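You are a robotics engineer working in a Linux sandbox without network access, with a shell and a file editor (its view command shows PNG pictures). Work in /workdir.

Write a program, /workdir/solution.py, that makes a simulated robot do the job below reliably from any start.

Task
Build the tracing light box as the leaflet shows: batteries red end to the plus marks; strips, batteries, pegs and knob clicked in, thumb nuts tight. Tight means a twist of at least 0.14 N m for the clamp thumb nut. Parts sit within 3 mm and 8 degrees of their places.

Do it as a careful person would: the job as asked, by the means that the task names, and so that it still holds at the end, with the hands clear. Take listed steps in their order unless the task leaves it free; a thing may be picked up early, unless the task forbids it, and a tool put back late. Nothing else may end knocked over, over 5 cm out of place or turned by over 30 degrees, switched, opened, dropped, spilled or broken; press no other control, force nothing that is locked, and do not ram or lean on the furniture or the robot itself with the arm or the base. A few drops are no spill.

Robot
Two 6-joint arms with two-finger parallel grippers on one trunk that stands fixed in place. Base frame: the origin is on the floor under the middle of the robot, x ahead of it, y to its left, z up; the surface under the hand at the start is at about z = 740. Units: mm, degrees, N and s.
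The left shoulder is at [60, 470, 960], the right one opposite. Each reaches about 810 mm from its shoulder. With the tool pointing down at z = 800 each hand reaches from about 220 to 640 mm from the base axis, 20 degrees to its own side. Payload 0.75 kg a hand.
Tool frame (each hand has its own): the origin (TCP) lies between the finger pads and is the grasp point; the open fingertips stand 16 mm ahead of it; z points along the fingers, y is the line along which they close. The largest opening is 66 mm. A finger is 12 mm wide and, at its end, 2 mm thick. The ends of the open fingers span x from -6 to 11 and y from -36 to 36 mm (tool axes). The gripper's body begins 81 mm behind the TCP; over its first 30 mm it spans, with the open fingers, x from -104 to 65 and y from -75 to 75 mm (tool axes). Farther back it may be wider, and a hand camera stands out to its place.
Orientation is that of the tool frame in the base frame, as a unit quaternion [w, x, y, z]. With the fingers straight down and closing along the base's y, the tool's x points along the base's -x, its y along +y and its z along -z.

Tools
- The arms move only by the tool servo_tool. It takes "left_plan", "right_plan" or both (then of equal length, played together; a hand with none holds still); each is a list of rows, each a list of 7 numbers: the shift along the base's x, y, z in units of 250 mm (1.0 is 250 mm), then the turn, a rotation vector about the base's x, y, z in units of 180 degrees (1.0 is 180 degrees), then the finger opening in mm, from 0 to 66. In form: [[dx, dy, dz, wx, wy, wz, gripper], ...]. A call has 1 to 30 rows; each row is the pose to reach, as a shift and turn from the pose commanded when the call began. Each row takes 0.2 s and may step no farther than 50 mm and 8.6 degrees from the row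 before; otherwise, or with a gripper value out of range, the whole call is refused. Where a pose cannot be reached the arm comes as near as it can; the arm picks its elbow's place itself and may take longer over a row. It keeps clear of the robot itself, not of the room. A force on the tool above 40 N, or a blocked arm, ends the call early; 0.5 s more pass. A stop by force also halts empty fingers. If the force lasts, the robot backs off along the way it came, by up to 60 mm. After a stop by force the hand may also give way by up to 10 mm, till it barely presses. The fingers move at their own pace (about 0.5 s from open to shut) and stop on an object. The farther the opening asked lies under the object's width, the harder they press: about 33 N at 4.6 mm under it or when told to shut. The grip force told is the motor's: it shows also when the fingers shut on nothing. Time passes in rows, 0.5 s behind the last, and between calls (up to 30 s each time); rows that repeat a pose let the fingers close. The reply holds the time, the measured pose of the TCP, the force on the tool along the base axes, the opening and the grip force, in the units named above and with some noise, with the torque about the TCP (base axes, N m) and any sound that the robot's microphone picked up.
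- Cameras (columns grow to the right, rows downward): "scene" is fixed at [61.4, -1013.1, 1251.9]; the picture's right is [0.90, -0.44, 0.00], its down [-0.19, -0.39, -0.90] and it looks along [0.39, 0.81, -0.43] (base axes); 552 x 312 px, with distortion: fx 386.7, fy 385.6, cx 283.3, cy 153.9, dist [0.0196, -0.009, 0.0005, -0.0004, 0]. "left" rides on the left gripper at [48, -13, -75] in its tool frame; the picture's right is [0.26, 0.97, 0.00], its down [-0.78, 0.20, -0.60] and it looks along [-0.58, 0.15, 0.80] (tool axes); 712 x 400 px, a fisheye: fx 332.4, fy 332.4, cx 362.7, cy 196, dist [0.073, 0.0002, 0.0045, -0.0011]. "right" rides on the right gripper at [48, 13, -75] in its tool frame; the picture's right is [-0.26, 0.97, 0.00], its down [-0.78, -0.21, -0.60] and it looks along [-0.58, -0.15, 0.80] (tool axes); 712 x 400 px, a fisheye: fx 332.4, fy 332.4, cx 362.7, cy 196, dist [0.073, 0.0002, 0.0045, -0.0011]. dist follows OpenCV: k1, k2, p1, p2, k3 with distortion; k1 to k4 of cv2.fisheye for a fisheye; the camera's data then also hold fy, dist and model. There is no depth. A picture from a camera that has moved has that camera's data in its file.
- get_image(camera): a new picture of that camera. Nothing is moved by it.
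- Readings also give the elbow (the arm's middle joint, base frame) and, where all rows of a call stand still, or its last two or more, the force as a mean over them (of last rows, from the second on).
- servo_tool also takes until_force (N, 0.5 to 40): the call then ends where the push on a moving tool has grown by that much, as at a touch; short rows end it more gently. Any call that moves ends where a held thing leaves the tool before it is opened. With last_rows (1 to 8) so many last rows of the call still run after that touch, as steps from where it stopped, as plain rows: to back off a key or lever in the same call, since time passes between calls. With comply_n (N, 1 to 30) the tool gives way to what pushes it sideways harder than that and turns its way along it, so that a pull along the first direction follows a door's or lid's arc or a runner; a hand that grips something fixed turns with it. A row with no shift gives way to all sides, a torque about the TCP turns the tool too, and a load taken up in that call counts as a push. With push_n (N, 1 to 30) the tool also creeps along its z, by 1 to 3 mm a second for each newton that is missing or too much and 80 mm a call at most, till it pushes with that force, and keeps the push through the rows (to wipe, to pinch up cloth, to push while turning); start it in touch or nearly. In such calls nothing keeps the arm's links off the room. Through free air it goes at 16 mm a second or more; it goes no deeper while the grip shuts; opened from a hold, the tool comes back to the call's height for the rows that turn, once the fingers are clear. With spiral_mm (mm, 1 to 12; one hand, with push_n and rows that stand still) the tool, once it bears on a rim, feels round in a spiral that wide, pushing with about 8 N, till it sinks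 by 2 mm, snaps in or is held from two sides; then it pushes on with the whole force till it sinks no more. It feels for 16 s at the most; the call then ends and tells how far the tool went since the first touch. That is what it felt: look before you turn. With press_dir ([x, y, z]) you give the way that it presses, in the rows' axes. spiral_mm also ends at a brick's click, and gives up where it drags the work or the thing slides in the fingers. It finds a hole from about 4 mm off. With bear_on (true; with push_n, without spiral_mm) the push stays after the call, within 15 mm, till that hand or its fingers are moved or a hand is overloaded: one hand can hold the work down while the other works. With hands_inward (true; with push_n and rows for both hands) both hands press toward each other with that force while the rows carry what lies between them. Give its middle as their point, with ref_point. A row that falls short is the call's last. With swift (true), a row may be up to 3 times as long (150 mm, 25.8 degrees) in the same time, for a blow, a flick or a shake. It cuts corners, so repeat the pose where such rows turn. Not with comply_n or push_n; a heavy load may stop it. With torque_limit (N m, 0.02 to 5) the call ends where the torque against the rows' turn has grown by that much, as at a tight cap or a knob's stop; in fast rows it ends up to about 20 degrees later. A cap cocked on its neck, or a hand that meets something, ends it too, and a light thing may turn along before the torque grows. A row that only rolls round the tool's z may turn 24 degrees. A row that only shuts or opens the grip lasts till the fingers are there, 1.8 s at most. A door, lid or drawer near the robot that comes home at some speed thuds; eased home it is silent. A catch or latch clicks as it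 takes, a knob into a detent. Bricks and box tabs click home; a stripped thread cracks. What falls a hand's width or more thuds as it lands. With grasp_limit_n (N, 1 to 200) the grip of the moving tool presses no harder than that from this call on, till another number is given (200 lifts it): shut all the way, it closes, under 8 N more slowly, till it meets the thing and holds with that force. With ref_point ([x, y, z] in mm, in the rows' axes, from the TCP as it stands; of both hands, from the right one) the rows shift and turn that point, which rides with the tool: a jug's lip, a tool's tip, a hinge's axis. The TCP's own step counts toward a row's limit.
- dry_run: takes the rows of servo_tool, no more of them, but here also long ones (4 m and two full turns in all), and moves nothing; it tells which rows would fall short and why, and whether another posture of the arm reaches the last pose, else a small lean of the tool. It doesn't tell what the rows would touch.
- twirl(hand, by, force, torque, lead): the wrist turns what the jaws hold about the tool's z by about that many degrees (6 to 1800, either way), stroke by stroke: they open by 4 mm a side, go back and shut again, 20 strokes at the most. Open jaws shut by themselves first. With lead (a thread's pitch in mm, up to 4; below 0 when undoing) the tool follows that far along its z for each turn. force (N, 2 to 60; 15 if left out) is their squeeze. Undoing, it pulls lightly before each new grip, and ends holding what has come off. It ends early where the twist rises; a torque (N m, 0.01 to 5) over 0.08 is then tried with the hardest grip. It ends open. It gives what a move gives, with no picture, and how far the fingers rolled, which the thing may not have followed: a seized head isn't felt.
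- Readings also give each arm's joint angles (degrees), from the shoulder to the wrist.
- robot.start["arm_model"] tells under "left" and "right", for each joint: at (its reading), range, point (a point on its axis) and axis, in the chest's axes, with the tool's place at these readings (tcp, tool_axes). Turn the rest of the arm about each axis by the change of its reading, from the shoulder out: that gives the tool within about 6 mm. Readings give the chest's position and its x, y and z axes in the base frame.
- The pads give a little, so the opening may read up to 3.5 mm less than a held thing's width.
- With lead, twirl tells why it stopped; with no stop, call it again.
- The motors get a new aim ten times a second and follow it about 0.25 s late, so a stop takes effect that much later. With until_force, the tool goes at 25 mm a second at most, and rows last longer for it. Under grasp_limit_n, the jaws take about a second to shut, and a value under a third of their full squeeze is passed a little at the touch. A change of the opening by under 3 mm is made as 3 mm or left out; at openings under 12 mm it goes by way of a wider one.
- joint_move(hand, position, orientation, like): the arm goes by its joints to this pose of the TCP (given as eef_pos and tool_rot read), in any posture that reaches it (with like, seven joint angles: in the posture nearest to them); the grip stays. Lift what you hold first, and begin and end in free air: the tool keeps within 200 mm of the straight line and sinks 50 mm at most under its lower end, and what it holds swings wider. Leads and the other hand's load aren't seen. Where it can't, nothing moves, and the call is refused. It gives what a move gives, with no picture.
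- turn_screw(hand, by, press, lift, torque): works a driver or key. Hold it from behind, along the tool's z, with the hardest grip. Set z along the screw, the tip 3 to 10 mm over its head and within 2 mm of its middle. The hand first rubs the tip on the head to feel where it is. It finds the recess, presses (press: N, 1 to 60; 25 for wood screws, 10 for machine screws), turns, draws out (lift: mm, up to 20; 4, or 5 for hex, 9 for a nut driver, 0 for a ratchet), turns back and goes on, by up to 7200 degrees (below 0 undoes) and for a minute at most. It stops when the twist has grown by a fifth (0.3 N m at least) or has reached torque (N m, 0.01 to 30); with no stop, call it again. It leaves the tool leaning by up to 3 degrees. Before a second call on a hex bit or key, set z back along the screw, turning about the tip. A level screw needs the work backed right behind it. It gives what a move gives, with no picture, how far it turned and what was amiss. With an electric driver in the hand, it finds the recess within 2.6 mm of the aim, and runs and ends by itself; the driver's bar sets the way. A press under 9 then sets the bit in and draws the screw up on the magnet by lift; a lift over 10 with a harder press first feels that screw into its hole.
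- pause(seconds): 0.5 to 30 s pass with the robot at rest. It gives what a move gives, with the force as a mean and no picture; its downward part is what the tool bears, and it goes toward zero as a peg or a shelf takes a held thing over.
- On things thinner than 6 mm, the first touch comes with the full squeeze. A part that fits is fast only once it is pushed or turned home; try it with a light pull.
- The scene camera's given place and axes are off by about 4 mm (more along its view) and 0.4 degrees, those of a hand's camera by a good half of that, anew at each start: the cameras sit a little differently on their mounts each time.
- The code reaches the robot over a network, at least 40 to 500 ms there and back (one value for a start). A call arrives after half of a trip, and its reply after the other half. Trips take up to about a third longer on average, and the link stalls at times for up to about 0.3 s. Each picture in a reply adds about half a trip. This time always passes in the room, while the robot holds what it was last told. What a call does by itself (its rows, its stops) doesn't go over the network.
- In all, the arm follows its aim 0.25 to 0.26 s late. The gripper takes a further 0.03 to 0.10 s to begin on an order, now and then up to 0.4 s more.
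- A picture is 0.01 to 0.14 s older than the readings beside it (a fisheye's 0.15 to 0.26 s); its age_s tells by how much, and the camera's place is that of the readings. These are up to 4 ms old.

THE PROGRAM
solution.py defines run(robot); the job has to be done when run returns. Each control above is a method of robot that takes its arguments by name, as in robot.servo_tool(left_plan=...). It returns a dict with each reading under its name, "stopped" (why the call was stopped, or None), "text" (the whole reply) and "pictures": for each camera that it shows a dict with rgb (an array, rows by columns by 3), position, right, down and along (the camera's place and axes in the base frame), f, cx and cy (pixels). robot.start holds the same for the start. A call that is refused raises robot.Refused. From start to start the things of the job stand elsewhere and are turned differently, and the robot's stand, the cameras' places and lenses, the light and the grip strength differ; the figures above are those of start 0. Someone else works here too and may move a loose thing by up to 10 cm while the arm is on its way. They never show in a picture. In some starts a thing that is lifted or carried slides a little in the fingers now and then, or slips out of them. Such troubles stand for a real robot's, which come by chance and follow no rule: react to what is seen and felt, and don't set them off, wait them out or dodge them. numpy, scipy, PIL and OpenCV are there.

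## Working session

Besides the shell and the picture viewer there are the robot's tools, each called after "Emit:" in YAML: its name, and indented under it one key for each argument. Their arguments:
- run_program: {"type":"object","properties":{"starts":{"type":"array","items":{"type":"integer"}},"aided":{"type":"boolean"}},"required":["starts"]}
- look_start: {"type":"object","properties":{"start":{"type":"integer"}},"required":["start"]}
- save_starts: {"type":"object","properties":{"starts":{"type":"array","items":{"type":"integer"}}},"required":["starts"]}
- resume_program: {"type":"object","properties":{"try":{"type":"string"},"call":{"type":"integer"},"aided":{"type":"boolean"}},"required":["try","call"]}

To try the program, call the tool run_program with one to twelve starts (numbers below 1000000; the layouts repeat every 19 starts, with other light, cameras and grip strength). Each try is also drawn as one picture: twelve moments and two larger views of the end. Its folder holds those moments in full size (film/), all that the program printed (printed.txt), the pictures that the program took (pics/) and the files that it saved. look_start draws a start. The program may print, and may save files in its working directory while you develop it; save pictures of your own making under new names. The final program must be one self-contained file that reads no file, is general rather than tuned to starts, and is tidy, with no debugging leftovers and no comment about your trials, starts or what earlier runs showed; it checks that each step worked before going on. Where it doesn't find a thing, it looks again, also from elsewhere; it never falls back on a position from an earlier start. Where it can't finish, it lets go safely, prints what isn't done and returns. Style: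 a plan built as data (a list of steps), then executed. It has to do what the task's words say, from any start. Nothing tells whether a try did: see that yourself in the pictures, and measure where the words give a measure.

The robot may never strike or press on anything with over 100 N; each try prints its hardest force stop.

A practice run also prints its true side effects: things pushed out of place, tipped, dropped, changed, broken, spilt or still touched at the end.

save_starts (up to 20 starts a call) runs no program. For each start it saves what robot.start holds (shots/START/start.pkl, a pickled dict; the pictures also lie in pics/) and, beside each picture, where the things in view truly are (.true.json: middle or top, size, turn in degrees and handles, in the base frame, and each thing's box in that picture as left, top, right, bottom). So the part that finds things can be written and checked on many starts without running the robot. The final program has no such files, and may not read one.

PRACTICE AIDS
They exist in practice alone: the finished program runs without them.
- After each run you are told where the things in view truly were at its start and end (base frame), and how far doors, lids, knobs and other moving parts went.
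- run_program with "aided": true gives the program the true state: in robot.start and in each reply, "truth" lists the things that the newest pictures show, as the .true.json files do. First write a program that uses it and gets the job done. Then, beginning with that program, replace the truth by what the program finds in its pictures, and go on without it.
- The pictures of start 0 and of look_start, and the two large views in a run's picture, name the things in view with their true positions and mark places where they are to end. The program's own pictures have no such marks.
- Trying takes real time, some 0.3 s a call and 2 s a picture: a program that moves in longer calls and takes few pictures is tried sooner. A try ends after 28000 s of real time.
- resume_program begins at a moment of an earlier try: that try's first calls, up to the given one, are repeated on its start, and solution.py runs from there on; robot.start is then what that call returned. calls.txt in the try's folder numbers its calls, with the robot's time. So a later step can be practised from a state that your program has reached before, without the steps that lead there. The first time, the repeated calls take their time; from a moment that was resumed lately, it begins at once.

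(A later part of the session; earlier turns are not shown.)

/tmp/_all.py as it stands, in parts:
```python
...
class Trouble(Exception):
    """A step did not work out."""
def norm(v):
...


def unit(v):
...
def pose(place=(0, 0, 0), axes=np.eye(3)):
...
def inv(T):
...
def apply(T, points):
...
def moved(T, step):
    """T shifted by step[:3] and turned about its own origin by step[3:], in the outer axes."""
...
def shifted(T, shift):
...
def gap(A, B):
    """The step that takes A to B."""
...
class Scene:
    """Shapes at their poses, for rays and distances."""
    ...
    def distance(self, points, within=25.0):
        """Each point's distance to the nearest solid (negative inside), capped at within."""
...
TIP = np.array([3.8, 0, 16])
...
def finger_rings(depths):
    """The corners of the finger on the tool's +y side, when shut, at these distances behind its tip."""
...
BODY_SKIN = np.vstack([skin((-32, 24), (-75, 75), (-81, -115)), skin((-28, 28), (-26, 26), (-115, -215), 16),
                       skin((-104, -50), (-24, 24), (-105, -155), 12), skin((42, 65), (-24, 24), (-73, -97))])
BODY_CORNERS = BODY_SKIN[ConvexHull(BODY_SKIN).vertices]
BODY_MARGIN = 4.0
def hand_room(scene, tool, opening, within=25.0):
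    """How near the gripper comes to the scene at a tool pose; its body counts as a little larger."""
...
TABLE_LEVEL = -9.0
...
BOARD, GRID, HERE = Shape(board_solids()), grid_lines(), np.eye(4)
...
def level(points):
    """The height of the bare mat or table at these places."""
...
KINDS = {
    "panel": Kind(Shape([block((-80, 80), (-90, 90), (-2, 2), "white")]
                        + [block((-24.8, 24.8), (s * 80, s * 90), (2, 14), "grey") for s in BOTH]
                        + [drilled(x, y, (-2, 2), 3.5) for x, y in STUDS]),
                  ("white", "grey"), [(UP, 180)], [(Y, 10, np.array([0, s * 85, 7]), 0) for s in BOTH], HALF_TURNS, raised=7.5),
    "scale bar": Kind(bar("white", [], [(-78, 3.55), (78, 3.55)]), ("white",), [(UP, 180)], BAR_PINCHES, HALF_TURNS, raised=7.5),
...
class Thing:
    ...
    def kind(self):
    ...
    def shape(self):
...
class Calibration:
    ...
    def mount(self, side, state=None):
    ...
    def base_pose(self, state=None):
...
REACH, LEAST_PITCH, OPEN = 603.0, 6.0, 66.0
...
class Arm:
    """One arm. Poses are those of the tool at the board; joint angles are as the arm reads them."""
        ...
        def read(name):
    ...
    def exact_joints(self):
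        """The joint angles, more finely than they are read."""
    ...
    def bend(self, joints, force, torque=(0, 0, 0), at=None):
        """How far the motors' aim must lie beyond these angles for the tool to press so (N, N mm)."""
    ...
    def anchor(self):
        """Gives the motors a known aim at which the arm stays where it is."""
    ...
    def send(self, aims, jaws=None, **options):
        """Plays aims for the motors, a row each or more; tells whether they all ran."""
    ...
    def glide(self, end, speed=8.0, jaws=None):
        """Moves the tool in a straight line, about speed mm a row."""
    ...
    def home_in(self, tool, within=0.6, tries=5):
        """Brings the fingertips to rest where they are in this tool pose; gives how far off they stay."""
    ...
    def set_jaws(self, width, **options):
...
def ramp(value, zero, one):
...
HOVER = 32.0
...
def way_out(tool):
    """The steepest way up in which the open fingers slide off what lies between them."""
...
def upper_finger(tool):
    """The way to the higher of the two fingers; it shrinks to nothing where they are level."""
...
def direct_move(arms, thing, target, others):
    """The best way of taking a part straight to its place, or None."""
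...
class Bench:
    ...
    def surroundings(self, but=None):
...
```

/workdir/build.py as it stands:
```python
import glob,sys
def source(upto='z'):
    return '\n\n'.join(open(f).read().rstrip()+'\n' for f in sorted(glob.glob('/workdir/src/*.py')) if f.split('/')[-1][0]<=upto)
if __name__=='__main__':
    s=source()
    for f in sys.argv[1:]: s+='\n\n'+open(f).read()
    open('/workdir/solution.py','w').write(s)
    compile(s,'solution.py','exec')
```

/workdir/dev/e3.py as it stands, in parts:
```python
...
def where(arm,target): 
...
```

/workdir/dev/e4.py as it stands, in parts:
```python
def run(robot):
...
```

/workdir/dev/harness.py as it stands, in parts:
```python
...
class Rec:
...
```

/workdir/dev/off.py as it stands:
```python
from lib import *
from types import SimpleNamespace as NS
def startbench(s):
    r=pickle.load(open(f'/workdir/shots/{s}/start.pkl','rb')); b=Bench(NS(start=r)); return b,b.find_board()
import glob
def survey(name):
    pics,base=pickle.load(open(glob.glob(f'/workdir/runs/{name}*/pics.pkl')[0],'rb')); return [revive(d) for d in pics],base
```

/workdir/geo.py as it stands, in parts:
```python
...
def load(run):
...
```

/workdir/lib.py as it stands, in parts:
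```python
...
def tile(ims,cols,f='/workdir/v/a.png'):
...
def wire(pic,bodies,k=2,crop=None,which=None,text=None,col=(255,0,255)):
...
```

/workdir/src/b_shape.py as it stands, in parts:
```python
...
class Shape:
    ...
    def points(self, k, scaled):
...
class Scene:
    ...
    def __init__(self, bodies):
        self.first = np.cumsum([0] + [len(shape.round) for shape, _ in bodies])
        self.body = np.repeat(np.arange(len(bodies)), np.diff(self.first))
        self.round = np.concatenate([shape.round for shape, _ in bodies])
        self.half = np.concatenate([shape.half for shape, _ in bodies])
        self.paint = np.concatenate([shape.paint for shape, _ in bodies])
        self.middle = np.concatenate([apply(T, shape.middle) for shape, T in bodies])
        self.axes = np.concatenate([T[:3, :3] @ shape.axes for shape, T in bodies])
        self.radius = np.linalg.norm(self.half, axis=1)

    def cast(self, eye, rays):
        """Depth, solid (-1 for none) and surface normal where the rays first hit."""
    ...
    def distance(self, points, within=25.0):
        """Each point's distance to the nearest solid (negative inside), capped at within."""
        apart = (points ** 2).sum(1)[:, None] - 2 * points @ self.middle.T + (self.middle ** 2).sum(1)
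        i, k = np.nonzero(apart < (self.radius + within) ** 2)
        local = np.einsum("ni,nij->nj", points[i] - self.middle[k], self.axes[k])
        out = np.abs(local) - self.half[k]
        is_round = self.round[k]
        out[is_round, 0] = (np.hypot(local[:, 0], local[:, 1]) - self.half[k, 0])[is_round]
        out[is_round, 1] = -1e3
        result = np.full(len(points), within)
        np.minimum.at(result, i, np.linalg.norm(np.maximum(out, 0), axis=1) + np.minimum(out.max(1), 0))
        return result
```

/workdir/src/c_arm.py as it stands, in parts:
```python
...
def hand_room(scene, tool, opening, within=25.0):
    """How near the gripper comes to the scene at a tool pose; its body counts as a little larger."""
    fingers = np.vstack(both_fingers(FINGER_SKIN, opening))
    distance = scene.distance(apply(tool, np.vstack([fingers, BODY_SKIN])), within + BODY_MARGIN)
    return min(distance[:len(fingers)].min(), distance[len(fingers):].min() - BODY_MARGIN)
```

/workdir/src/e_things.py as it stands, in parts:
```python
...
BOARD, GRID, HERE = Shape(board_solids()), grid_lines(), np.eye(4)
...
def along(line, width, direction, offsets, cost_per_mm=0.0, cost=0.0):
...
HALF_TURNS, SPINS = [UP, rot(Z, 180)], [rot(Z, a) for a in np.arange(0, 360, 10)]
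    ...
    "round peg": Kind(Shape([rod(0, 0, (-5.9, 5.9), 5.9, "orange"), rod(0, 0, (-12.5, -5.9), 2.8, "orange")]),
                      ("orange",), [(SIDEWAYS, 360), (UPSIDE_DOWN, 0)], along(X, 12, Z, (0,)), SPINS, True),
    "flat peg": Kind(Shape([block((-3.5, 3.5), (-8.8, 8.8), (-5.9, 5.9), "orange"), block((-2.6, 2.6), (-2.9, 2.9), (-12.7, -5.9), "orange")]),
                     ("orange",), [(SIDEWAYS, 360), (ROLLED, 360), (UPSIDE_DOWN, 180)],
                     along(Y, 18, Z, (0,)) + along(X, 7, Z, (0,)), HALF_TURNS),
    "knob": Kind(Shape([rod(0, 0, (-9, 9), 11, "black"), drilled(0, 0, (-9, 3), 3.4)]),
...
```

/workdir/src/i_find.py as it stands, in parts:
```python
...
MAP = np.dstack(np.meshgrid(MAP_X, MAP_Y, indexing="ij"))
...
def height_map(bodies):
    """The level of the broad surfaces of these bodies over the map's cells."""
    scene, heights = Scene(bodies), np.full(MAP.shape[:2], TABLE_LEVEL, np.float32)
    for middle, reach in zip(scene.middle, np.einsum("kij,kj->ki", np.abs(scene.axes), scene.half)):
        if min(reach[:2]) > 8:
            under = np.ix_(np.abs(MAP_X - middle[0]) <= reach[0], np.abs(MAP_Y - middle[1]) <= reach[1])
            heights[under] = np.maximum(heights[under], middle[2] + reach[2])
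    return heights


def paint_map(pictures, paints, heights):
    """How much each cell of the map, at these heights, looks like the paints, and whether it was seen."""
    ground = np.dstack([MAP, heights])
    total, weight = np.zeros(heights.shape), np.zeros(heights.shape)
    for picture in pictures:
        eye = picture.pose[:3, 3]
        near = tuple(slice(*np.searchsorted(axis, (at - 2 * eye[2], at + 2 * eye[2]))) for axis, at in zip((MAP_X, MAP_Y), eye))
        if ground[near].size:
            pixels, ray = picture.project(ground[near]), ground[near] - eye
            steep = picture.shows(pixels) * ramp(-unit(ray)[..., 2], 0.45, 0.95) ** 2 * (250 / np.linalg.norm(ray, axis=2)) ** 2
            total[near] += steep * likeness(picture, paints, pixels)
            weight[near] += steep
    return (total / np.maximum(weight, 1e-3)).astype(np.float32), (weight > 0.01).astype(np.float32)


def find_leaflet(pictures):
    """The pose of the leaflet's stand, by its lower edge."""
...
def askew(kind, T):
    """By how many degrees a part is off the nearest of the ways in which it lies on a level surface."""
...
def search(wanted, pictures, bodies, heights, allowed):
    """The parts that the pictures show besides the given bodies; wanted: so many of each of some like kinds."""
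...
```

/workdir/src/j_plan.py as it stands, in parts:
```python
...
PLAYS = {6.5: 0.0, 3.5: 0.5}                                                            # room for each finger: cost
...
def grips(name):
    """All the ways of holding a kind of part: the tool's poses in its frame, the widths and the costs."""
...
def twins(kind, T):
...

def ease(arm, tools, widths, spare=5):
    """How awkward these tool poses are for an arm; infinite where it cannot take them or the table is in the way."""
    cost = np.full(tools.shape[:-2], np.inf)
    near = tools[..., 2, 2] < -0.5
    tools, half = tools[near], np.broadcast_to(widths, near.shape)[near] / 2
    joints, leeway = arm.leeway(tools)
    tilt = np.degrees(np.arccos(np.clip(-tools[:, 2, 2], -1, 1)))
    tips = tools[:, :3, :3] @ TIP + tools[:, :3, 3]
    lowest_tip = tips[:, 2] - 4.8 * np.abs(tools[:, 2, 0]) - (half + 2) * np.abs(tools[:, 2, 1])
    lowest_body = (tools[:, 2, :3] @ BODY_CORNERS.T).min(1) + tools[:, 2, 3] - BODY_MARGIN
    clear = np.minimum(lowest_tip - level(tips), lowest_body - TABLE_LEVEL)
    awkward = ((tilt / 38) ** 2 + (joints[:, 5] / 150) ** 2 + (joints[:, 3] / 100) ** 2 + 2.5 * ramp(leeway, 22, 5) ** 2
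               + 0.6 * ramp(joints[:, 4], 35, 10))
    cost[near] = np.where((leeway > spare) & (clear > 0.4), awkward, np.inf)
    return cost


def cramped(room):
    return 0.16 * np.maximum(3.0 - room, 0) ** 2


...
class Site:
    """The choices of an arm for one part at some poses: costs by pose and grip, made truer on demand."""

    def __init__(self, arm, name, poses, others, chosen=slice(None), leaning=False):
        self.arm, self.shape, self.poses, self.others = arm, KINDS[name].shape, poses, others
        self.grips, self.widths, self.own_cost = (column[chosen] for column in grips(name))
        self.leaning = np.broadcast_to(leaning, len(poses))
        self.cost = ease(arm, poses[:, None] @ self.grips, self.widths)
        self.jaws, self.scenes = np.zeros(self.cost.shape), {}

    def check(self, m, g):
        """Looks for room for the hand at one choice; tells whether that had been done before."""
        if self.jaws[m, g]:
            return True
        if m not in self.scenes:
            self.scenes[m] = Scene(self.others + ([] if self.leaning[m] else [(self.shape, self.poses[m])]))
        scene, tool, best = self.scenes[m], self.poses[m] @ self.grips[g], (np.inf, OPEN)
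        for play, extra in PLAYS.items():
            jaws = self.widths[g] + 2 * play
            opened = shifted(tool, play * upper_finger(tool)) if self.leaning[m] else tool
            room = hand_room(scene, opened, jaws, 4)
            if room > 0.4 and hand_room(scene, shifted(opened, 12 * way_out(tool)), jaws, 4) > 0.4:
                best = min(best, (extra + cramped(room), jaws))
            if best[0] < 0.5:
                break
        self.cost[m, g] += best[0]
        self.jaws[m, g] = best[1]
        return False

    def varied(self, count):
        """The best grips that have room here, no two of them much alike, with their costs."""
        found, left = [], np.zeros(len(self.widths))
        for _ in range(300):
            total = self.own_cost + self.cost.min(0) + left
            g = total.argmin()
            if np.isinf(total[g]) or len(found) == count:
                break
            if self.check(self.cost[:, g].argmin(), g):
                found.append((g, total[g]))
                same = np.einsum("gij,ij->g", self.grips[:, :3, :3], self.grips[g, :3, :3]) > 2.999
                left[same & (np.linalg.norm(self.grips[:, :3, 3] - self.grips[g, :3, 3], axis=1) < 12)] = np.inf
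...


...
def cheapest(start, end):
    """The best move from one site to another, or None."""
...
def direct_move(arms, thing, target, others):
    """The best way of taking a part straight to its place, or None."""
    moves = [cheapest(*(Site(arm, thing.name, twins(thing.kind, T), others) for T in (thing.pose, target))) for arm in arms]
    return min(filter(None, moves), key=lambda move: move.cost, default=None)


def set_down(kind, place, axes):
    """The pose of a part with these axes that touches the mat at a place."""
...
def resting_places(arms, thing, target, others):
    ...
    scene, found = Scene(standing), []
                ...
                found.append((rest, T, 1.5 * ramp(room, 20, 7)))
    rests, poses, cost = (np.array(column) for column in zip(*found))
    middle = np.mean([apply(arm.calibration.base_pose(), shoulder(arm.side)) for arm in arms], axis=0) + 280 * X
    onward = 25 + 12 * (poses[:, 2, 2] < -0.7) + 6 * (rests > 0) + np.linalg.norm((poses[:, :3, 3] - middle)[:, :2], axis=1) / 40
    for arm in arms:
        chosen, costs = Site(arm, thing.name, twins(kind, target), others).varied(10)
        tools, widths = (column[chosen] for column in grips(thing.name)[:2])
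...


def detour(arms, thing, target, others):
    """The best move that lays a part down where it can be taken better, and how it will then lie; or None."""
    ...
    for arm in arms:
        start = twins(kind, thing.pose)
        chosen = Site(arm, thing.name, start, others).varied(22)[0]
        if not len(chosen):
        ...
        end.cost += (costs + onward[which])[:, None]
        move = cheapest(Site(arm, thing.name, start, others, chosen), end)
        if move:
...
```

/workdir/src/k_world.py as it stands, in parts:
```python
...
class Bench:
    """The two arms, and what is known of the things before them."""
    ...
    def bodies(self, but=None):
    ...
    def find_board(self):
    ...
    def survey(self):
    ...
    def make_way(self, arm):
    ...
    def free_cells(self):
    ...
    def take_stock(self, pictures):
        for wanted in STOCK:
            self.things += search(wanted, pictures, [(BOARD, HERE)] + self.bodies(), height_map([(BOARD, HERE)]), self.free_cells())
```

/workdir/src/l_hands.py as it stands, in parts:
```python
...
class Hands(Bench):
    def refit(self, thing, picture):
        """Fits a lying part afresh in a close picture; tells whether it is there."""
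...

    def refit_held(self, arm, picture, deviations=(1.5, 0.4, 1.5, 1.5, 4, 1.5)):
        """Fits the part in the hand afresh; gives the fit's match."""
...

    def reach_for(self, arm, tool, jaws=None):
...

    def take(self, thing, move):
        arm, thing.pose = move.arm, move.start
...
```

```bash
cd /workdir; python - <<'E'
s=open('src/j_plan.py').read()
a=s.index("    for arm in arms:\n        chosen, costs = Site"); b=s.index("def detour")
s=s[:a]+'''    for arm, rest in itertools.product(arms, set(rests)):
        site, own = Site(arm, thing.name, twins(kind, target), others), rests == rest
        tools = twins(kind, set_down(kind, X, kind.rests[rest][0]))[:, None] @ site.grips
        lying_cost = np.where(floor_room(tools, site.widths + 8) > 0.4, (tilt_of(tools) / 38) ** 2, np.inf)
        site.cost += lying_cost.min(0)
        for g, cost in zip(*site.varied(8)):
            for twin in twins(kind, HERE)[np.isfinite(lying_cost[:, g])]:
                there = ease(arm, poses[own] @ (twin @ site.grips[g]), site.widths[g] + 8, 9)
                onward[own] = np.minimum(onward[own], there + cost - lying_cost[:, g].min())
    return rests, poses, cost_of_room + onward


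'''+s[b:]
s=s.replace("rests, poses, cost = (np.array","rests, poses, cost_of_room = (np.array")
a=s.index("def ease("); b=s.index("def cramped")
s=s[:a]+'''def tilt_of(tools):
    return np.degrees(np.arccos(np.clip(-tools[..., 2, 2], -1, 1)))


def floor_room(tools, widths):
    """Roughly how far the hand stays above the bare mat and table."""
    tips = tools[..., :3, :3] @ TIP + tools[..., :3, 3]
    lowest_tip = tips[..., 2] - 4.8 * np.abs(tools[..., 2, 0]) - (widths / 2 + 2) * np.abs(tools[..., 2, 1])
    lowest_body = (tools[..., 2, :3] @ BODY_CORNERS.T).min(-1) + tools[..., 2, 3] - BODY_MARGIN
    return np.minimum(lowest_tip - level(tips), lowest_body - TABLE_LEVEL)


def ease(arm, tools, widths, spare=5):
    """How awkward these tool poses are for an arm; infinite where it cannot take them or the table is in the way."""
    cost = np.full(tools.shape[:-2], np.inf)
    near = tools[..., 2, 2] < -0.5
    tools = tools[near]
    joints, leeway = arm.leeway(tools)
    awkward = ((tilt_of(tools) / 38) ** 2 + (joints[:, 5] / 150) ** 2 + (joints[:, 3] / 100) ** 2
               + 2.5 * ramp(leeway, 22, 5) ** 2 + 0.6 * ramp(joints[:, 4], 35, 10))
    cost[near] = np.where((leeway > spare) & (floor_room(tools, np.broadcast_to(widths, near.shape)[near]) > 0.4), awkward, np.inf)
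    return cost


'''+s[b:]
s=s.replace('''        self.cost = ease(arm, poses[:, None] @ self.grips, self.widths)
''','''        self.cost = np.full((len(poses), len(self.grips)), np.inf)
        m, g = np.nonzero(poses[:, 2, :3] @ self.grips[:, :3, 2].T < -0.5)
        self.cost[m, g] = ease(arm, poses[m] @ self.grips[g], self.widths[g])
''').replace("np.einsum(\"gij,ij->g\", self.grips[:, :3, :3], self.grips[g, :3, :3]) > 2.999","np.einsum(\"gij,ij->g\", self.grips[:, :3, :3], self.grips[g, :3, :3]) > 2.985")
open('src/j_plan.py','w').write(s)
E
cat > /tmp/s.py <<'E'
from off import *
import cProfile,pstats
s=3
b,_=startbench(s); th,base,Lf=pickle.load(open(f'/tmp/things{s}.pkl','rb')); b.calibration.base=base; b.calibration.state[36:]=0; b.leaflet=Lf
b.things=[Thing(n,T,1) for n,T in th]; A=list(b.arms.values())
t=[t for t in b.things if t.name=='flat peg'][0]; print(t.pose)
for a in A:
    S=Site(a,t.name,twins(t.kind,t.pose),b.surroundings(t)); ok=np.argwhere(np.isfinite(S.cost)); print(a.side,len(ok))
    for m,g in ok[::max(1,len(ok)//10)]:
        T=S.poses[m]@S.grips[g]; sc=Scene(S.others); print(round(float(tilt_of(T))),S.widths[g],apply(T,TIP),hand_room(sc,T,S.widths[g]+7),sc.distance(apply(T,BODY_SKIN)).min())
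t=[t for t in b.things if t.name=='round peg'][0]
cProfile.run("detour(A,t,pose((70,0,47.6)),b.surroundings(t))",'/tmp/p'); pstats.Stats('/tmp/p').sort_stats('cumtime').print_stats(9)
E
./py /tmp/s.py | grep -v '^$' | cut -c1-130
```

```text
[[ -0.49   0.87   0.   115.88]
 [  0.87   0.49  -0.01  -7.94]
 [ -0.01  -0.    -1.    -3.78]
 [  0.     0.     0.     1.  ]]
left 42
46 18 [116.23  -8.56  -4.48] -8.765048619794374 0.47047526414888896
41 18 [115.72  -7.65  -3.4 ] -8.506954199581742 4.266415125442208
36 18 [115.31  -6.92  -2.16] -9.064894215281981 11.510223930076979
51 18 [115.69  -7.6   -3.47] -11.464922902270672 -7.464922902270672
46 18 [115.18  -6.69  -2.38] -9.519922684103932 -5.519922684103932
36 18 [115.31  -6.92  -2.16] -5.342397420932997 -0.45978811286271437
41 18 [115.24  -6.8   -2.27] -8.618511337949514 -3.948514756681476
51 18 [116.26  -8.61  -4.42] -11.155663583465106 -7.155663583465106
56 18 [115.07  -6.5   -2.65] -9.993865009432042 -5.993865009432042
41 18 [116.2   -8.51  -4.54] -9.543265911177002 4.642288696275434
46 18 [115.7   -7.63  -3.43] -9.697482848408754 0.6445062814486624
right 0
Thu Dec 31 03:01:09 2026    /tmp/p
         454938 function calls (454866 primitive calls) in 3.057 seconds
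   Ordered by: cumulative time
   List reduced from 160 to 9 due to restriction <9>
   ncalls  tottime  percall  cumtime  percall filename:lineno(function)
        1    0.000    0.000    3.056    3.056 {built-in method builtins.exec}
        1    0.002    0.002    3.056    3.056 <string>:1(<module>)
        1    0.012    0.012    3.054    3.054 /tmp/_all.py:1391(detour)
      313    0.027    0.000    2.552    0.008 /tmp/_all.py:1269(check)
        6    0.010    0.002    2.489    0.415 /tmp/_all.py:1288(varied)
      689    0.024    0.000    2.485    0.004 /tmp/_all.py:321(hand_room)
     1431    1.137    0.001    2.408    0.002 /tmp/_all.py:200(distance)
```

```bash
cd /workdir; python - <<'E'
s=open('src/b_shape.py').read()
s=s.replace('''        self.radius = np.linalg.norm(self.half, axis=1)
''','''        self.radius = np.linalg.norm(self.half, axis=1)
        self.extent = np.einsum("kij,kj->ki", np.abs(self.axes), self.half)
''')
s=s.replace('''        apart = (points ** 2).sum(1)[:, None] - 2 * points @ self.middle.T + (self.middle ** 2).sum(1)
        i, k = np.nonzero(apart < (self.radius + within) ** 2)
''','''        low, high = self.middle - self.extent - within, self.middle + self.extent + within
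        near = np.flatnonzero(((low < points.max(0)) & (high > points.min(0))).all(1))
        boxed = [(points[:, axis, None] > low[near, axis]) & (points[:, axis, None] < high[near, axis]) for axis in range(3)]
        i, k = np.nonzero(boxed[0] & boxed[1] & boxed[2])
        k = near[k]
''')
open('src/b_shape.py','w').write(s)
s=open('src/i_find.py').read()
s=s.replace('np.einsum("kij,kj->ki", np.abs(scene.axes), scene.half)','scene.extent')
open('src/i_find.py','w').write(s)
s=open('src/c_arm.py').read()
s=s.replace('''    distance = scene.distance(apply(tool, np.vstack([fingers, BODY_SKIN])), within + BODY_MARGIN)
    return min(distance[:len(fingers)].min(), distance[len(fingers):].min() - BODY_MARGIN)''','''    return min(scene.distance(apply(tool, fingers), within).min(),
               scene.distance(apply(tool, BODY_SKIN), within + BODY_MARGIN).min() - BODY_MARGIN)''')
open('src/c_arm.py','w').write(s)
s=open('src/e_things.py').read()
s=s.replace("along(X, 12, Z, (0,)), SPINS","along(X, 12, Z, (0,)) + along(X, 6, Z, (-9.5,), cost=3), SPINS")
s=s.replace("along(Y, 18, Z, (0,)) + along(X, 7, Z, (0,)), HALF","along(Y, 18, Z, (0,)) + along(X, 7, Z, (0,)) + along(Y, 6, Z, (-9.5,), cost=3), HALF")
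open('src/e_things.py','w').write(s)
s=open('src/j_plan.py').read()
s=s.replace('''chosen=slice(None), leaning=False):''','''chosen=slice(None), leaning=False, twists=(0,)):
        self.lying, self.twist = np.repeat(poses, len(twists), axis=0), np.tile(np.abs(twists), len(poses))
        poses = np.array([moved(T, np.r_[0, 0, 0, 0, 0, twist]) for T in poses for twist in twists]) if any(twists) else poses''')
s=s.replace("self.cost[m, g] = ease(arm, poses[m] @ self.grips[g], self.widths[g])","self.cost[m, g] = ease(arm, poses[m] @ self.grips[g], self.widths[g]) + self.twist[m] / 6")
s=s.replace("[(self.shape, self.poses[m])]))","[(self.shape, self.lying[m])]))").replace("jaws = self.widths[g] + 2 * play","jaws = self.widths[g] + 2 * play + 0.3 * self.twist[m]")
s=s.replace('''        start = twins(kind, thing.pose)
        chosen = Site(arm, thing.name, start, others).varied(22)[0]''','''        start, twists = twins(kind, thing.pose), (0, -15, 15, -30, 30) if kind.shape.size < 30 else (0, -12, 12)
        chosen = Site(arm, thing.name, start, others, twists=twists).varied(22)[0]''').replace("cheapest(Site(arm, thing.name, start, others, chosen), end)","cheapest(Site(arm, thing.name, start, others, chosen, twists=twists), end)")
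s=s.replace("for _ in range(300):","for _ in range(900):")
open('src/j_plan.py','w').write(s)
E
./py dev/t_plan.py | grep -v strip
```

```text
2 flat peg [-33. 122.] t90 | via left 30.2 [15, 15] lean0 [-128.   31.] t90 0.7s | via left 30.2 [15, 15] lean0 [-128.   31.] t90 0.8s | via left 30.2 [15, 15] lean0 [-128.   31.] t90 0.9s | via left 30.2 [15, 15] lean0 [-128.   31.] t90 0.8s
2 round peg [-36. 191.] t91 | via left 10.9 [11, 5] lean0 [-160.  103.] t90 2.0s | direct right 8.0 [40, 50]
2 flat peg [ 27. 151.] t90 | via left 31.4 [20, 20] lean0 [-128.   31.] t90 0.8s | via left 30.2 [15, 15] lean0 [-128.   31.] t90 0.8s | via left 30.2 [15, 15] lean0 [-128.   31.] t90 0.8s | via left 30.2 [15, 15] lean0 [-128.   31.] t90 0.8s
2 knob [-173. -211.] t3 | direct right 0.9 [3, 0]
3 nut [117.  56.] t90 STUCK
3 round peg [-141.  -48.] t91 | via left 5.6 [1, 0] lean0 [-152.  103.] t90 1.7s | direct left 5.6 [40, 50]
3 flat peg [116.  -8.] t179 STUCK
3 knob [ 117. -195.] t92 | via right 11.8 [35, 7] lean28 [-136. -385.] t90 1.5s | direct right 3.8 [45, 45]
```

```bash
cd /workdir; python - <<'E'
s=open('src/j_plan.py').read()
s=s.replace('''    def check(self, m, g):''','''    def sift(self):
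        """Strikes out at once the choices at which the ends of the fingers would meet something."""
        m, g = np.nonzero(np.isfinite(self.cost))
        if len(m):
            half = (self.widths[g] / 2 + min(PLAYS) + 0.15 * self.twist[m])[:, None, None] * Y
            ends, tools = finger_rings([0, 9, 27]).reshape(-1, 3) + half, self.poses[m] @ self.grips[g]
            points = np.concatenate([ends, ends * (1, -1, 1)], 1) @ tools[:, :3, :3].transpose(0, 2, 1) + tools[:, None, :3, 3]
            blocked = Scene(self.others).distance(points.reshape(-1, 3), 1).reshape(len(m), -1).min(1) < 0.4
            self.cost[m[blocked], g[blocked]] = np.inf
        return self

    def check(self, m, g):''')
s=s.replace("twins(thing.kind, T), others) for T","twins(thing.kind, T), others).sift() for T").replace("twins(kind, target), others), rests","twins(kind, target), others).sift(), rests").replace("twists=twists).varied","twists=twists).sift().varied").replace("chosen, twists=twists), end","chosen, twists=twists).sift(), end")
open('src/j_plan.py','w').write(s)
E
./py dev/t_plan.py | grep '^3' | grep -v strip
cat > /tmp/s.py <<'E'
from off import *
s=3
b,_=startbench(s); th,base,Lf=pickle.load(open(f'/tmp/things{s}.pkl','rb')); b.calibration.base=base; b.calibration.state[36:]=0; b.leaflet=Lf
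b.things=[Thing(n,T,1) for n,T in th]; A=list(b.arms.values())
for t in [t for t in b.things if t.name in('flat peg','nut') and 100<t.pose[0,3]<120]:
  for a in A:
    S=Site(a,t.name,twins(t.kind,t.pose),b.surroundings(t),twists=(0,-15,15,-30,30)); n=np.isfinite(S.cost).sum(); S.sift(); ok=np.argwhere(np.isfinite(S.cost)); print(t.name,t.pose[:3,2],a.side,n,len(ok))
    for m,g in ok[::max(1,len(ok)//5)]:
        T=S.poses[m]@S.grips[g]; sc=Scene(S.others); P=apply(T,BODY_SKIN); d=sc.distance(P); print(round(float(tilt_of(T))),S.widths[g],apply(T,TIP),'%.1f %.1f'%(hand_room(sc,T,S.widths[g]+7),d.min()),P[d.argmin()],BODY_SKIN[d.argmin()])
E
./py /tmp/s.py
```

```text
3 nut [117.  56.] t90 | via left 10.1 [27, 25] lean40 [-72. 135.] t0 1.4s | direct left 1.0 [10, 10]
3 round peg [-141.  -48.] t91 | via left 5.8 [1, 0] lean0 [-152.  103.] t90 1.8s | direct left 5.6 [40, 50]
3 flat peg [116.  -8.] t179 STUCK
3 knob [ 117. -195.] t92 | via right 11.8 [35, 7] lean28 [-136. -385.] t90 1.0s | direct right 3.8 [45, 45]
nut [-0.49  0.87  0.  ] left 3446 234
20 21 [116.9   56.44   2.88] -0.5 25.0 [149.3  151.44  81.88] [-32. -75. -81.]
48 21 [117.16  56.21   1.34] 1.0 6.5 [ 89.21 168.92  17.08] [ 65.  24. -81.]
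40 13 [116.91  55.85   1.39] -2.5 1.5 [13.03 80.67 30.27] [ 65.  24. -73.]
30 13 [116.98  55.85   1.44] -1.4 22.8 [-36.67  81.06  52.38] [-104.  -24. -105.]
44 21 [116.39  56.95   2.45] -1.2 12.1 [20.29 98.79 37.91] [ 65. -24. -73.]
41 21 [116.83  57.1    2.52] -4.1 10.1 [ 61.93 210.26  21.62] [-104.  -24. -105.]
nut [-0.49  0.87  0.  ] right 0 0
flat peg [ 0.   -0.01 -1.  ] left 500 288
51 6 [117.94 -11.53   2.23] -8.0 -2.6 [ 59.12 141.21  -4.56] [-104.  -24. -105.]
36 6 [115.72  -7.57   6.12] -4.1 -0.1 [68.91 75.55 47.21] [ 57.33   0.   -73.  ]
41 6 [118.88  -9.68   1.55] -9.0 -2.4 [-12.13  84.36  23.01] [-104.   -14.4 -105. ]
56 6 [117.48 -10.7    3.46] -11.5 -7.5 [70.77 72.07 22.11] [ 42.   0. -73.]
51 6 [119.61 -11.71   1.28] -11.5 -7.5 [68.19 75.02 22.11] [ 49.67  24.   -73.  ]
41 6 [119.72 -10.18   0.41] -9.5 -1.9 [-11.29  83.86  21.87] [-104.   -14.4 -105. ]
flat peg [ 0.   -0.01 -1.  ] right 0 0
```

```bash
cd /workdir; python - <<'E'
s=open('src/e_things.py').read()
s=s.replace("along(Y, 18, Z, (0,)) + along(X, 7, Z, (0,)) + along(Y, 6, Z, (-9.5,), cost=3), HALF","along(Y, 18, Z, (0,)) + along(X, 7, Z, (0,)) + along(Y, 6, Z, (-9.5,), cost=3) + along(X, 5.5, Z, (-9.5,), cost=3),\n                     HALF")
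open('src/e_things.py','w').write(s)
s=open('src/l_hands.py').read()
s=s.replace("deviations=(1.5, 0.4, 1.5, 1.5, 4, 1.5)","deviations=(1.5, 0.3, 1.5, 0.4, 3, 0.6)")
a=s.index("    def take(")
s=s[:a]+'''    def relocate(self, thing, picture, within=45.0):
        """Looks for a part near where it was, however it may lie now; tells whether it is there."""
        allowed = self.free_cells() & (np.linalg.norm(MAP - thing.pose[:2, 3], axis=2) < within)
        found = search({thing.name: 1}, [picture], [(BOARD, HERE)] + self.bodies(thing), HEIGHTS, allowed)
        if found:
            thing.pose, thing.worth = found[0].pose, found[0].worth
        return bool(found)

    def take(self, thing, move):
        arm, aim = move.arm, inv(thing.pose) @ move.start @ move.grip
        self.make_way(arm)
        tool = thing.pose @ aim
        self.reach_for(arm, shifted(tool, HOVER * way_out(tool)), OPEN)
        if not self.refit(thing, self.look(arm)):
            raise Trouble(f"the {thing.name} is not where it was")
        tool = thing.pose @ aim
        arm.glide(shifted(tool, 12 * way_out(tool)), 10, move.jaws[0])
        arm.glide(tool, 6)
        arm.home_in(tool, 1.3, 1)
        arm.set_jaws(0)
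        if not move.width - 4.5 < arm.opening < move.width + 2:
            raise Trouble(f"the fingers missed the {thing.name}")
        arm.held, arm.hold = thing, inv(arm.tool) @ tool @ inv(move.grip)
        arm.hold[1, 3] = inv(move.grip)[1, 3]
        arm.glide(shifted(arm.tool, 25 * Z), 10)

    def let_go(self, arm, jaws):
        arm.held.pose, arm.held = arm.tool @ arm.hold, None
        arm.set_jaws(jaws)

    def lay(self, move, lying):
        """Lays the held part down on the mat, so that it comes to lie as planned."""
        arm, thing = move.arm, move.arm.held
        tool = move.end @ inv(arm.hold)
        self.reach_for(arm, shifted(tool, 20 * Z))
        self.refit_held(arm, self.look(arm))
        tool = move.end @ inv(arm.hold)
        arm.glide(shifted(tool, -0.8 * Z), 6)
        arm.held = None
        opened = shifted(tool, (move.jaws[1] - move.width) / 2 * upper_finger(tool))
        arm.glide(opened, 6, move.jaws[1])
        if askew(thing.kind, move.end) > 5:
            arm.glide(shifted(opened, 16 * unit(-tool[:3, 2] * (1, 1, 0.3))), 4)
        arm.glide(shifted(arm.tool, 14 * way_out(tool)), 8)
        arm.glide(shifted(arm.tool, 25 * Z), 12, OPEN)
        thing.pose = lying
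        if not self.relocate(thing, self.look(arm)):
            raise Trouble(f"the {thing.name} is not where it was laid")

    def fetch(self, thing, target):
        """Takes a part so that it can be brought to its place, laying it down on the way if need be."""
        for _ in range(5):
            others = self.surroundings(thing)
            move = direct_move(self.arms.values(), thing, target, others)
            if move:
                self.take(thing, move)
                return move
            option = detour(self.arms.values(), thing, target, others)
            if option is None:
                break
            self.take(thing, option[0])
            self.lay(*option)
        raise Trouble(f"the {thing.name} cannot be taken")
'''
open('src/l_hands.py','w').write(s)
s=open('src/i_find.py').read()
s=s.replace('''def paint_map(''','''HEIGHTS = height_map([(BOARD, HERE)])


def paint_map(''')
open('src/i_find.py','w').write(s)
s=open('src/k_world.py').read()
s=s.replace("height_map([(BOARD, HERE)])","HEIGHTS")
open('src/k_world.py','w').write(s)
E
cat >> dev/harness.py <<'E'
def said(arm): return ' '.join(l for l in arm.reply['text'].split('\n') if not l.startswith(('left_','right_','chest','time','truth','left joints allow','right joints allow','stops so far')))[:150]
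def where(arm,target):
    g=gap(target,arm.tool@arm.hold); return f'{g[:3]} {g[3:]} F{arm.wrench[:3].round()} o{arm.opening} t{arm.reply["time"]:.0f} {said(arm)}'
def ncalls(robot): return robot.offset+sum(n not in('get_image','start') for n,k,r in robot.log)
def keep(b,tag='',extra=None):
    n=ncalls(b.robot)
    pickle.dump(dict(cal=b.calibration.__dict__,things=[t.__dict__ for t in b.things],leaflet=b.leaflet,extra=extra,arms={s:dict(command=a.command,lag=a.lag,jaws=a.jaws,hold=a.hold,held=None if a.held is None else b.things.index(a.held)) for s,a in b.arms.items()}),open(f'ck{n}.pkl','wb')); print('CK',n,tag)
def restore(b,run,n):
    import glob
    d=pickle.load(open(glob.glob(f'/workdir/runs/{run}*/ck{n}.pkl')[0],'rb')); b.calibration.__dict__.update(d['cal']); b.things=[Thing(**t) for t in d['things']]; b.leaflet=d['leaflet']; b.robot.offset=n
    for s,a in b.arms.items():
        a.__dict__.update(d['arms'][s]); a.held=None if a.held is None else b.things[a.held]
    return d['extra']
PICS=[];SENT=[]
def instrument():
    look=Bench.look; send=Arm.send
    def l(s,arm): p=look(s,arm); PICS.append(p); p.time=arm.reply['time']; return p
    def sd(s,aims,jaws=None,**o):
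        q0=s.exact_joints(); r=send(s,aims,jaws,**o); SENT.append(dict(side=s.side,t=s.reply['time'],q0=q0,aim=aims[-1],q=s.exact_joints(),w=s.wrench,ok=r,n=len(aims),lag=s.lag.copy())); return r
    Bench.look=l; Arm.send=sd
    rf=Hands.refit; rh=Hands.refit_held; rl=Hands.relocate
    def f1(s,t,p,*a,**k): o=rf(s,t,p,*a,**k); p.held=(t.name,t.pose); p.note='refit %.2f'%t.worth; return o
    def f2(s,arm,p,*a,**k): o=rh(s,arm,p,*a,**k); p.held=(arm.held.name,p.pose@inv(s.calibration.mount(arm.side))@arm.hold); p.note='held %.2f'%o; return o
    def f3(s,t,p,*a,**k): o=rl(s,t,p,*a,**k); p.held=(t.name,t.pose); p.note='reloc %d %.2f'%(o,t.worth); return o
    Hands.refit,Hands.refit_held,Hands.relocate=f1,f2,f3
def dump(b):
    for p in PICS: p.image=p.paints=None
    pickle.dump(([p.__dict__ for p in PICS],b.calibration.base_pose()),open('pics.pkl','wb')); pickle.dump(SENT,open('sent.pkl','wb'))
Rec.offset=0
E
cat > dev/e5.py <<'E'
def run(robot):
    robot=Rec(robot); instrument(); b=Hands(robot); L,R=b.arms['left'],b.arms['right']; robot.quiet=True
    try:
        pics=b.find_board()
        for a in(L,R): a.anchor()
        pics+=b.survey(); b.leaflet=find_leaflet(pics); b.take_stock(pics); print(' '.join('%s%.1f'%(t.name[:3],t.worth) for t in b.things),R.reply['time']); keep(b)
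        jobs=[('strip',pose((0,-58,16.6)),9,(6,11,16)),('strip',pose((0,58,16.6)),9,(6,11,16)),('knob',pose((-59,-135,25)),11,(6,11,16)),('panel',pose((0,0,31.6)),18,()),('scale bar',pose((-70,0,37.6)),14,()),('peg bar',pose((70,0,37.6)),14,()),
              ('round peg',pose((70,0,47.6)),7,(3,6,11,16)),('flat peg',pose((70,-40,47.6)),7,(3,6,11,16))]
        for name,target,entry,forces in jobs:
            t=min((t for t in b.things if t.name==name and not t.built_in),key=lambda t:norm(t.pose[:3,3]))
            try: m=b.fetch(t,target)
            except Trouble as e:
                print(e,t.worth)
                for a in(L,R):
                    if a.tool[2,3]<100: a.held=None; a.set_jaws(40); a.glide(shifted(a.tool,30*Z))
                continue
            a=m.arm; print(name,a.side,'worth %.2f'%t.worth,'tilt %.0f'%tilt_of(m.end@m.grip),'hold err',gap(inv(m.grip),a.hold)[:3],'o',a.opening,a.reply['time'])
            b.reach_for(a,shifted(m.end,(entry+10)*Z)@inv(a.hold)); h0=a.hold; p=b.look(a); mt=b.refit_held(a,p,*([(1.5,.3,1.5,3,3,.6)] if name=='panel' else []))
            print(' fit %.2f %.2f'%(mt,p.match),gap(h0,a.hold))
            tool=m.end@inv(a.hold); a.glide(shifted(tool,(entry+1.5)*Z),6); print(' entry',where(a,m.end))
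            a.glide(shifted(tool,-1.5*Z),4); print(' down',where(a,m.end))
            q=a.exact_joints()
            for F in forces:
                a.send([a.aim(q)+a.bend(q,-F*Z,at=m.end[:3,3])]*3); print('  F',F,where(a,m.end))
            if forces: a.send([a.aim(a.exact_joints())]*3)
            b.let_go(a,m.jaws[1]); t.pose=m.end; t.built_in=True; a.glide(shifted(a.tool,30*way_out(a.tool))); ok=b.refit(t,b.look(a)); print(' after',ok,'%.2f'%t.worth,gap(m.end,t.pose)); t.pose=m.end; keep(b)
    finally: dump(b)
E
python build.py dev/harness.py dev/e5.py
```

```text
(no output)
```

Emit:
run_program:
  starts: [0]

```text
start 0: the program ran to its end; ended at 284 s after 127 calls; force stops 0; side effects: none; picture: runs/012_start0/film.png
truly, at the start (base frame, mm): diffuser panel middle [536.0, 243.0, 762.0], turned -112.0 degrees; peg bar middle [385.0, 165.0, 761.0], turned -90.0 degrees; scale bar middle [325.0, 165.0, 761.0], turned -90.0 degrees; battery middle [655.0, -322.0, 747.0], turned -88.0 degrees; battery middle [606.0, -543.0, 747.0], turned -150.0 degrees; battery middle [448.0, -410.0, 756.0], turned 8.0 degrees; battery middle [369.0, -367.0, 756.0], turned 151.0 degrees; led strip middle [530.0, -285.0, 755.0], turned -90.0 degrees; led strip middle [337.0, -272.0, 755.0], turned -70.0 degrees; led strip middle [511.0, -399.0, 755.0], turned 155.0 degrees; led strip middle [598.0, -438.0, 755.0], turned -135.0 degrees; led strip middle [376.0, -533.0, 746.0], turned 178.0 degrees; clamp thumb nut middle [286.0, 34.0, 755.0], turned 92.0 degrees; clamp thumb nut middle [545.0, 77.0, 755.0], turned -93.0 degrees; clamp thumb nut middle [399.0, 16.0, 755.0], turned -85.0 degrees; clamp thumb nut middle [398.0, -118.0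, 755.0], turned 130.0 degrees
truly, at the end (base frame, mm): 
pan1.3 sca1.4 peg1.3 bat1.2 bat1.2 bat1.2 bat1.2 str1.5 str1.5 str1.4 str1.3 str1.3 nut1.4 nut1.4 nut1.4 nut1.1 fla1.2 rou1.1 fla1.0 kno0.8 44.1
CK 14 
strip right worth 1.52 tilt 10 hold err [ 1.1  0.  -0. ] o 10.8 69.8
 fit 0.44 0.67 [ 0.6 -0.1  0.4 -0.  -0.6  0.2]
 entry [-1.1 -0.9  9.8] [-0.2  0.3 -0.2] F[-10.  -8.   1.] o10.8 t76 
 down [0.2 0.2 1.2] [ 0.  -0.1  0. ] F[-1. -1.  3.] o10.8 t78 
  F 6 [-0.1  0.1  1.1] [ 0.  -0.1  0. ] F[ 8.  6. 11.] o10.8 t79 
  F 11 [-0.2 -0.2  0.3] [ 0.1 -0.3  0. ] F[ 2.  1. 16.] o10.8 t80 heard: snap
  F 16 [-0.5 -0.4 -0.2] [ 0.2 -0.2  0. ] F[11.  9. 26.] o10.8 t82 
 after True 1.40 [-0.3 -0.4  1.  -4.8  0.7  0. ]
CK 29 
strip right worth 1.54 tilt 25 hold err [-1.1  0.  -0.9] o 10.8 101.3
 fit 0.55 0.64 [ 0.2 -0.  -0.5  0.2 -1.3  0.3]
 entry [ 1.3 -1.5 10.1] [ 0.1 -0.  -0.1] F[ 5.  6. -0.] o10.8 t115 
 down [0.4 0.8 1.4] [ 0.1 -0.3  0.2] F[-6. -8.  2.] o10.8 t117 
  F 6 [-0.1  0.6  1.3] [ 0.1 -0.1  0.2] F[ 2.  3. 10.] o10.8 t118 
  F 11 [-0.1  0.4  1.2] [ 0.1 -0.  -0.1] F[ 1. -1. 21.] o10.8 t119 
  F 16 [-1.  -0.1  0.5] [ 0.1  0.2 -0.2] F[12. 16. 26.] o10.8 t121 
 after True 1.44 [ 0.1  1.2  1.9 12.9 -0.5  0.2]
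CK 45 
the knob is not where it was 0.8107122192212515
panel left worth 1.14 tilt 20 hold err [-0.5  0.  -0.4] o 9.4 161.0
 fit 0.56 0.35 [ 0.2 -0.   0.7 -0.4 -0.8  0.4]
 entry [-0.2  0.3 15.5] [-0.1  0.  -0.2] F[  9. -12.  -2.] o9.4 t167 
 down [-0.3 -0.3 -1.1] [ 0.3 -0.2 -0.2] F[ 1. -1. -0.] o9.4 t170 
 after True 1.34 [-0.3 -0.2 -0.5 -0.   0.3 -0. ]
CK 61 
the fingers missed the scale bar 1.3948768012178818
peg bar right worth 1.36 tilt 30 hold err [-0.1  0.  -0.1] o 19.1 210.3
 fit 0.74 0.39 [-0.7  0.5  0.3 -0.5 -0.2 -0.1]
 entry [ 0.8 -1.7 14.1] [-0.3 -0.2  0.2] F[ 8.  4. -2.] o19.1 t217 
 down [ 5.   2.2 13.5] [ 1.  -1.  -0.2] F[-2. -2.  7.] o19.1 t219 
 after False 0.13 [0. 0. 0. 0. 0. 0.]
CK 79 
the round peg is not where it was 0.8291342381807896
the flat peg is not where it was 0.5158200996940163
```

```bash
cd /workdir; cut -c1-200 runs/012_start0/printed.txt | head -42; cat > dev/sheet.py <<'E'
from off import *
from zoom import *
import sys
ps,base=survey(sys.argv[1]); ims=[]; lo,hi=(float(a) for a in sys.argv[2:4]) if len(sys.argv)>2 else (0,1e9)
for i,p in enumerate(ps):
    if hasattr(p,'held') and lo<=p.time<=hi:
        n,T=p.held; im=wire(p,[(KINDS[n].shape,T),(BOARD,HERE)],1,(130,0,590,290),[0]); im=cv2.resize(im,None,fx=.72,fy=.72,interpolation=cv2.INTER_AREA); cv2.putText(im,f'{i} t{p.time:.0f} {p.note}',(3,200),0,.45,(0,255,255),1); ims.append(im)
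tile(ims[-30:],5)
E
./py dev/sheet.py 012
```

```text
pan1.3 sca1.4 peg1.3 bat1.2 bat1.2 bat1.2 bat1.2 str1.5 str1.5 str1.4 str1.3 str1.3 nut1.4 nut1.4 nut1.4 nut1.1 fla1.2 rou1.1 fla1.0 kno0.8 44.1
CK 14 
strip right worth 1.52 tilt 10 hold err [ 1.1  0.  -0. ] o 10.8 69.8
 fit 0.44 0.67 [ 0.6 -0.1  0.4 -0.  -0.6  0.2]
 entry [-1.1 -0.9  9.8] [-0.2  0.3 -0.2] F[-10.  -8.   1.] o10.8 t76 
 down [0.2 0.2 1.2] [ 0.  -0.1  0. ] F[-1. -1.  3.] o10.8 t78 
  F 6 [-0.1  0.1  1.1] [ 0.  -0.1  0. ] F[ 8.  6. 11.] o10.8 t79 
  F 11 [-0.2 -0.2  0.3] [ 0.1 -0.3  0. ] F[ 2.  1. 16.] o10.8 t80 heard: snap
  F 16 [-0.5 -0.4 -0.2] [ 0.2 -0.2  0. ] F[11.  9. 26.] o10.8 t82 
 after True 1.40 [-0.3 -0.4  1.  -4.8  0.7  0. ]
CK 29 
strip right worth 1.54 tilt 25 hold err [-1.1  0.  -0.9] o 10.8 101.3
 fit 0.55 0.64 [ 0.2 -0.  -0.5  0.2 -1.3  0.3]
 entry [ 1.3 -1.5 10.1] [ 0.1 -0.  -0.1] F[ 5.  6. -0.] o10.8 t115 
 down [0.4 0.8 1.4] [ 0.1 -0.3  0.2] F[-6. -8.  2.] o10.8 t117 
  F 6 [-0.1  0.6  1.3] [ 0.1 -0.1  0.2] F[ 2.  3. 10.] o10.8 t118 
  F 11 [-0.1  0.4  1.2] [ 0.1 -0.  -0.1] F[ 1. -1. 21.] o10.8 t119 
  F 16 [-1.  -0.1  0.5] [ 0.1  0.2 -0.2] F[12. 16. 26.] o10.8 t121 
 after True 1.44 [ 0.1  1.2  1.9 12.9 -0.5  0.2]
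CK 45 
the knob is not where it was 0.8107122192212515
panel left worth 1.14 tilt 20 hold err [-0.5  0.  -0.4] o 9.4 161.0
 fit 0.56 0.35 [ 0.2 -0.   0.7 -0.4 -0.8  0.4]
 entry [-0.2  0.3 15.5] [-0.1  0.  -0.2] F[  9. -12.  -2.] o9.4 t167 
 down [-0.3 -0.3 -1.1] [ 0.3 -0.2 -0.2] F[ 1. -1. -0.] o9.4 t170 
 after True 1.34 [-0.3 -0.2 -0.5 -0.   0.3 -0. ]
CK 61 
the fingers missed the scale bar 1.3948768012178818
peg bar right worth 1.36 tilt 30 hold err [-0.1  0.  -0.1] o 19.1 210.3
 fit 0.74 0.39 [-0.7  0.5  0.3 -0.5 -0.2 -0.1]
 entry [ 0.8 -1.7 14.1] [-0.3 -0.2  0.2] F[ 8.  4. -2.] o19.1 t217 
 down [ 5.   2.2 13.5] [ 1.  -1.  -0.2] F[-2. -2.  7.] o19.1 t219 
 after False 0.13 [0. 0. 0. 0. 0. 0.]
CK 79 
the round peg is not where it was 0.8291342381807896
the flat peg is not where it was 0.5158200996940163
```

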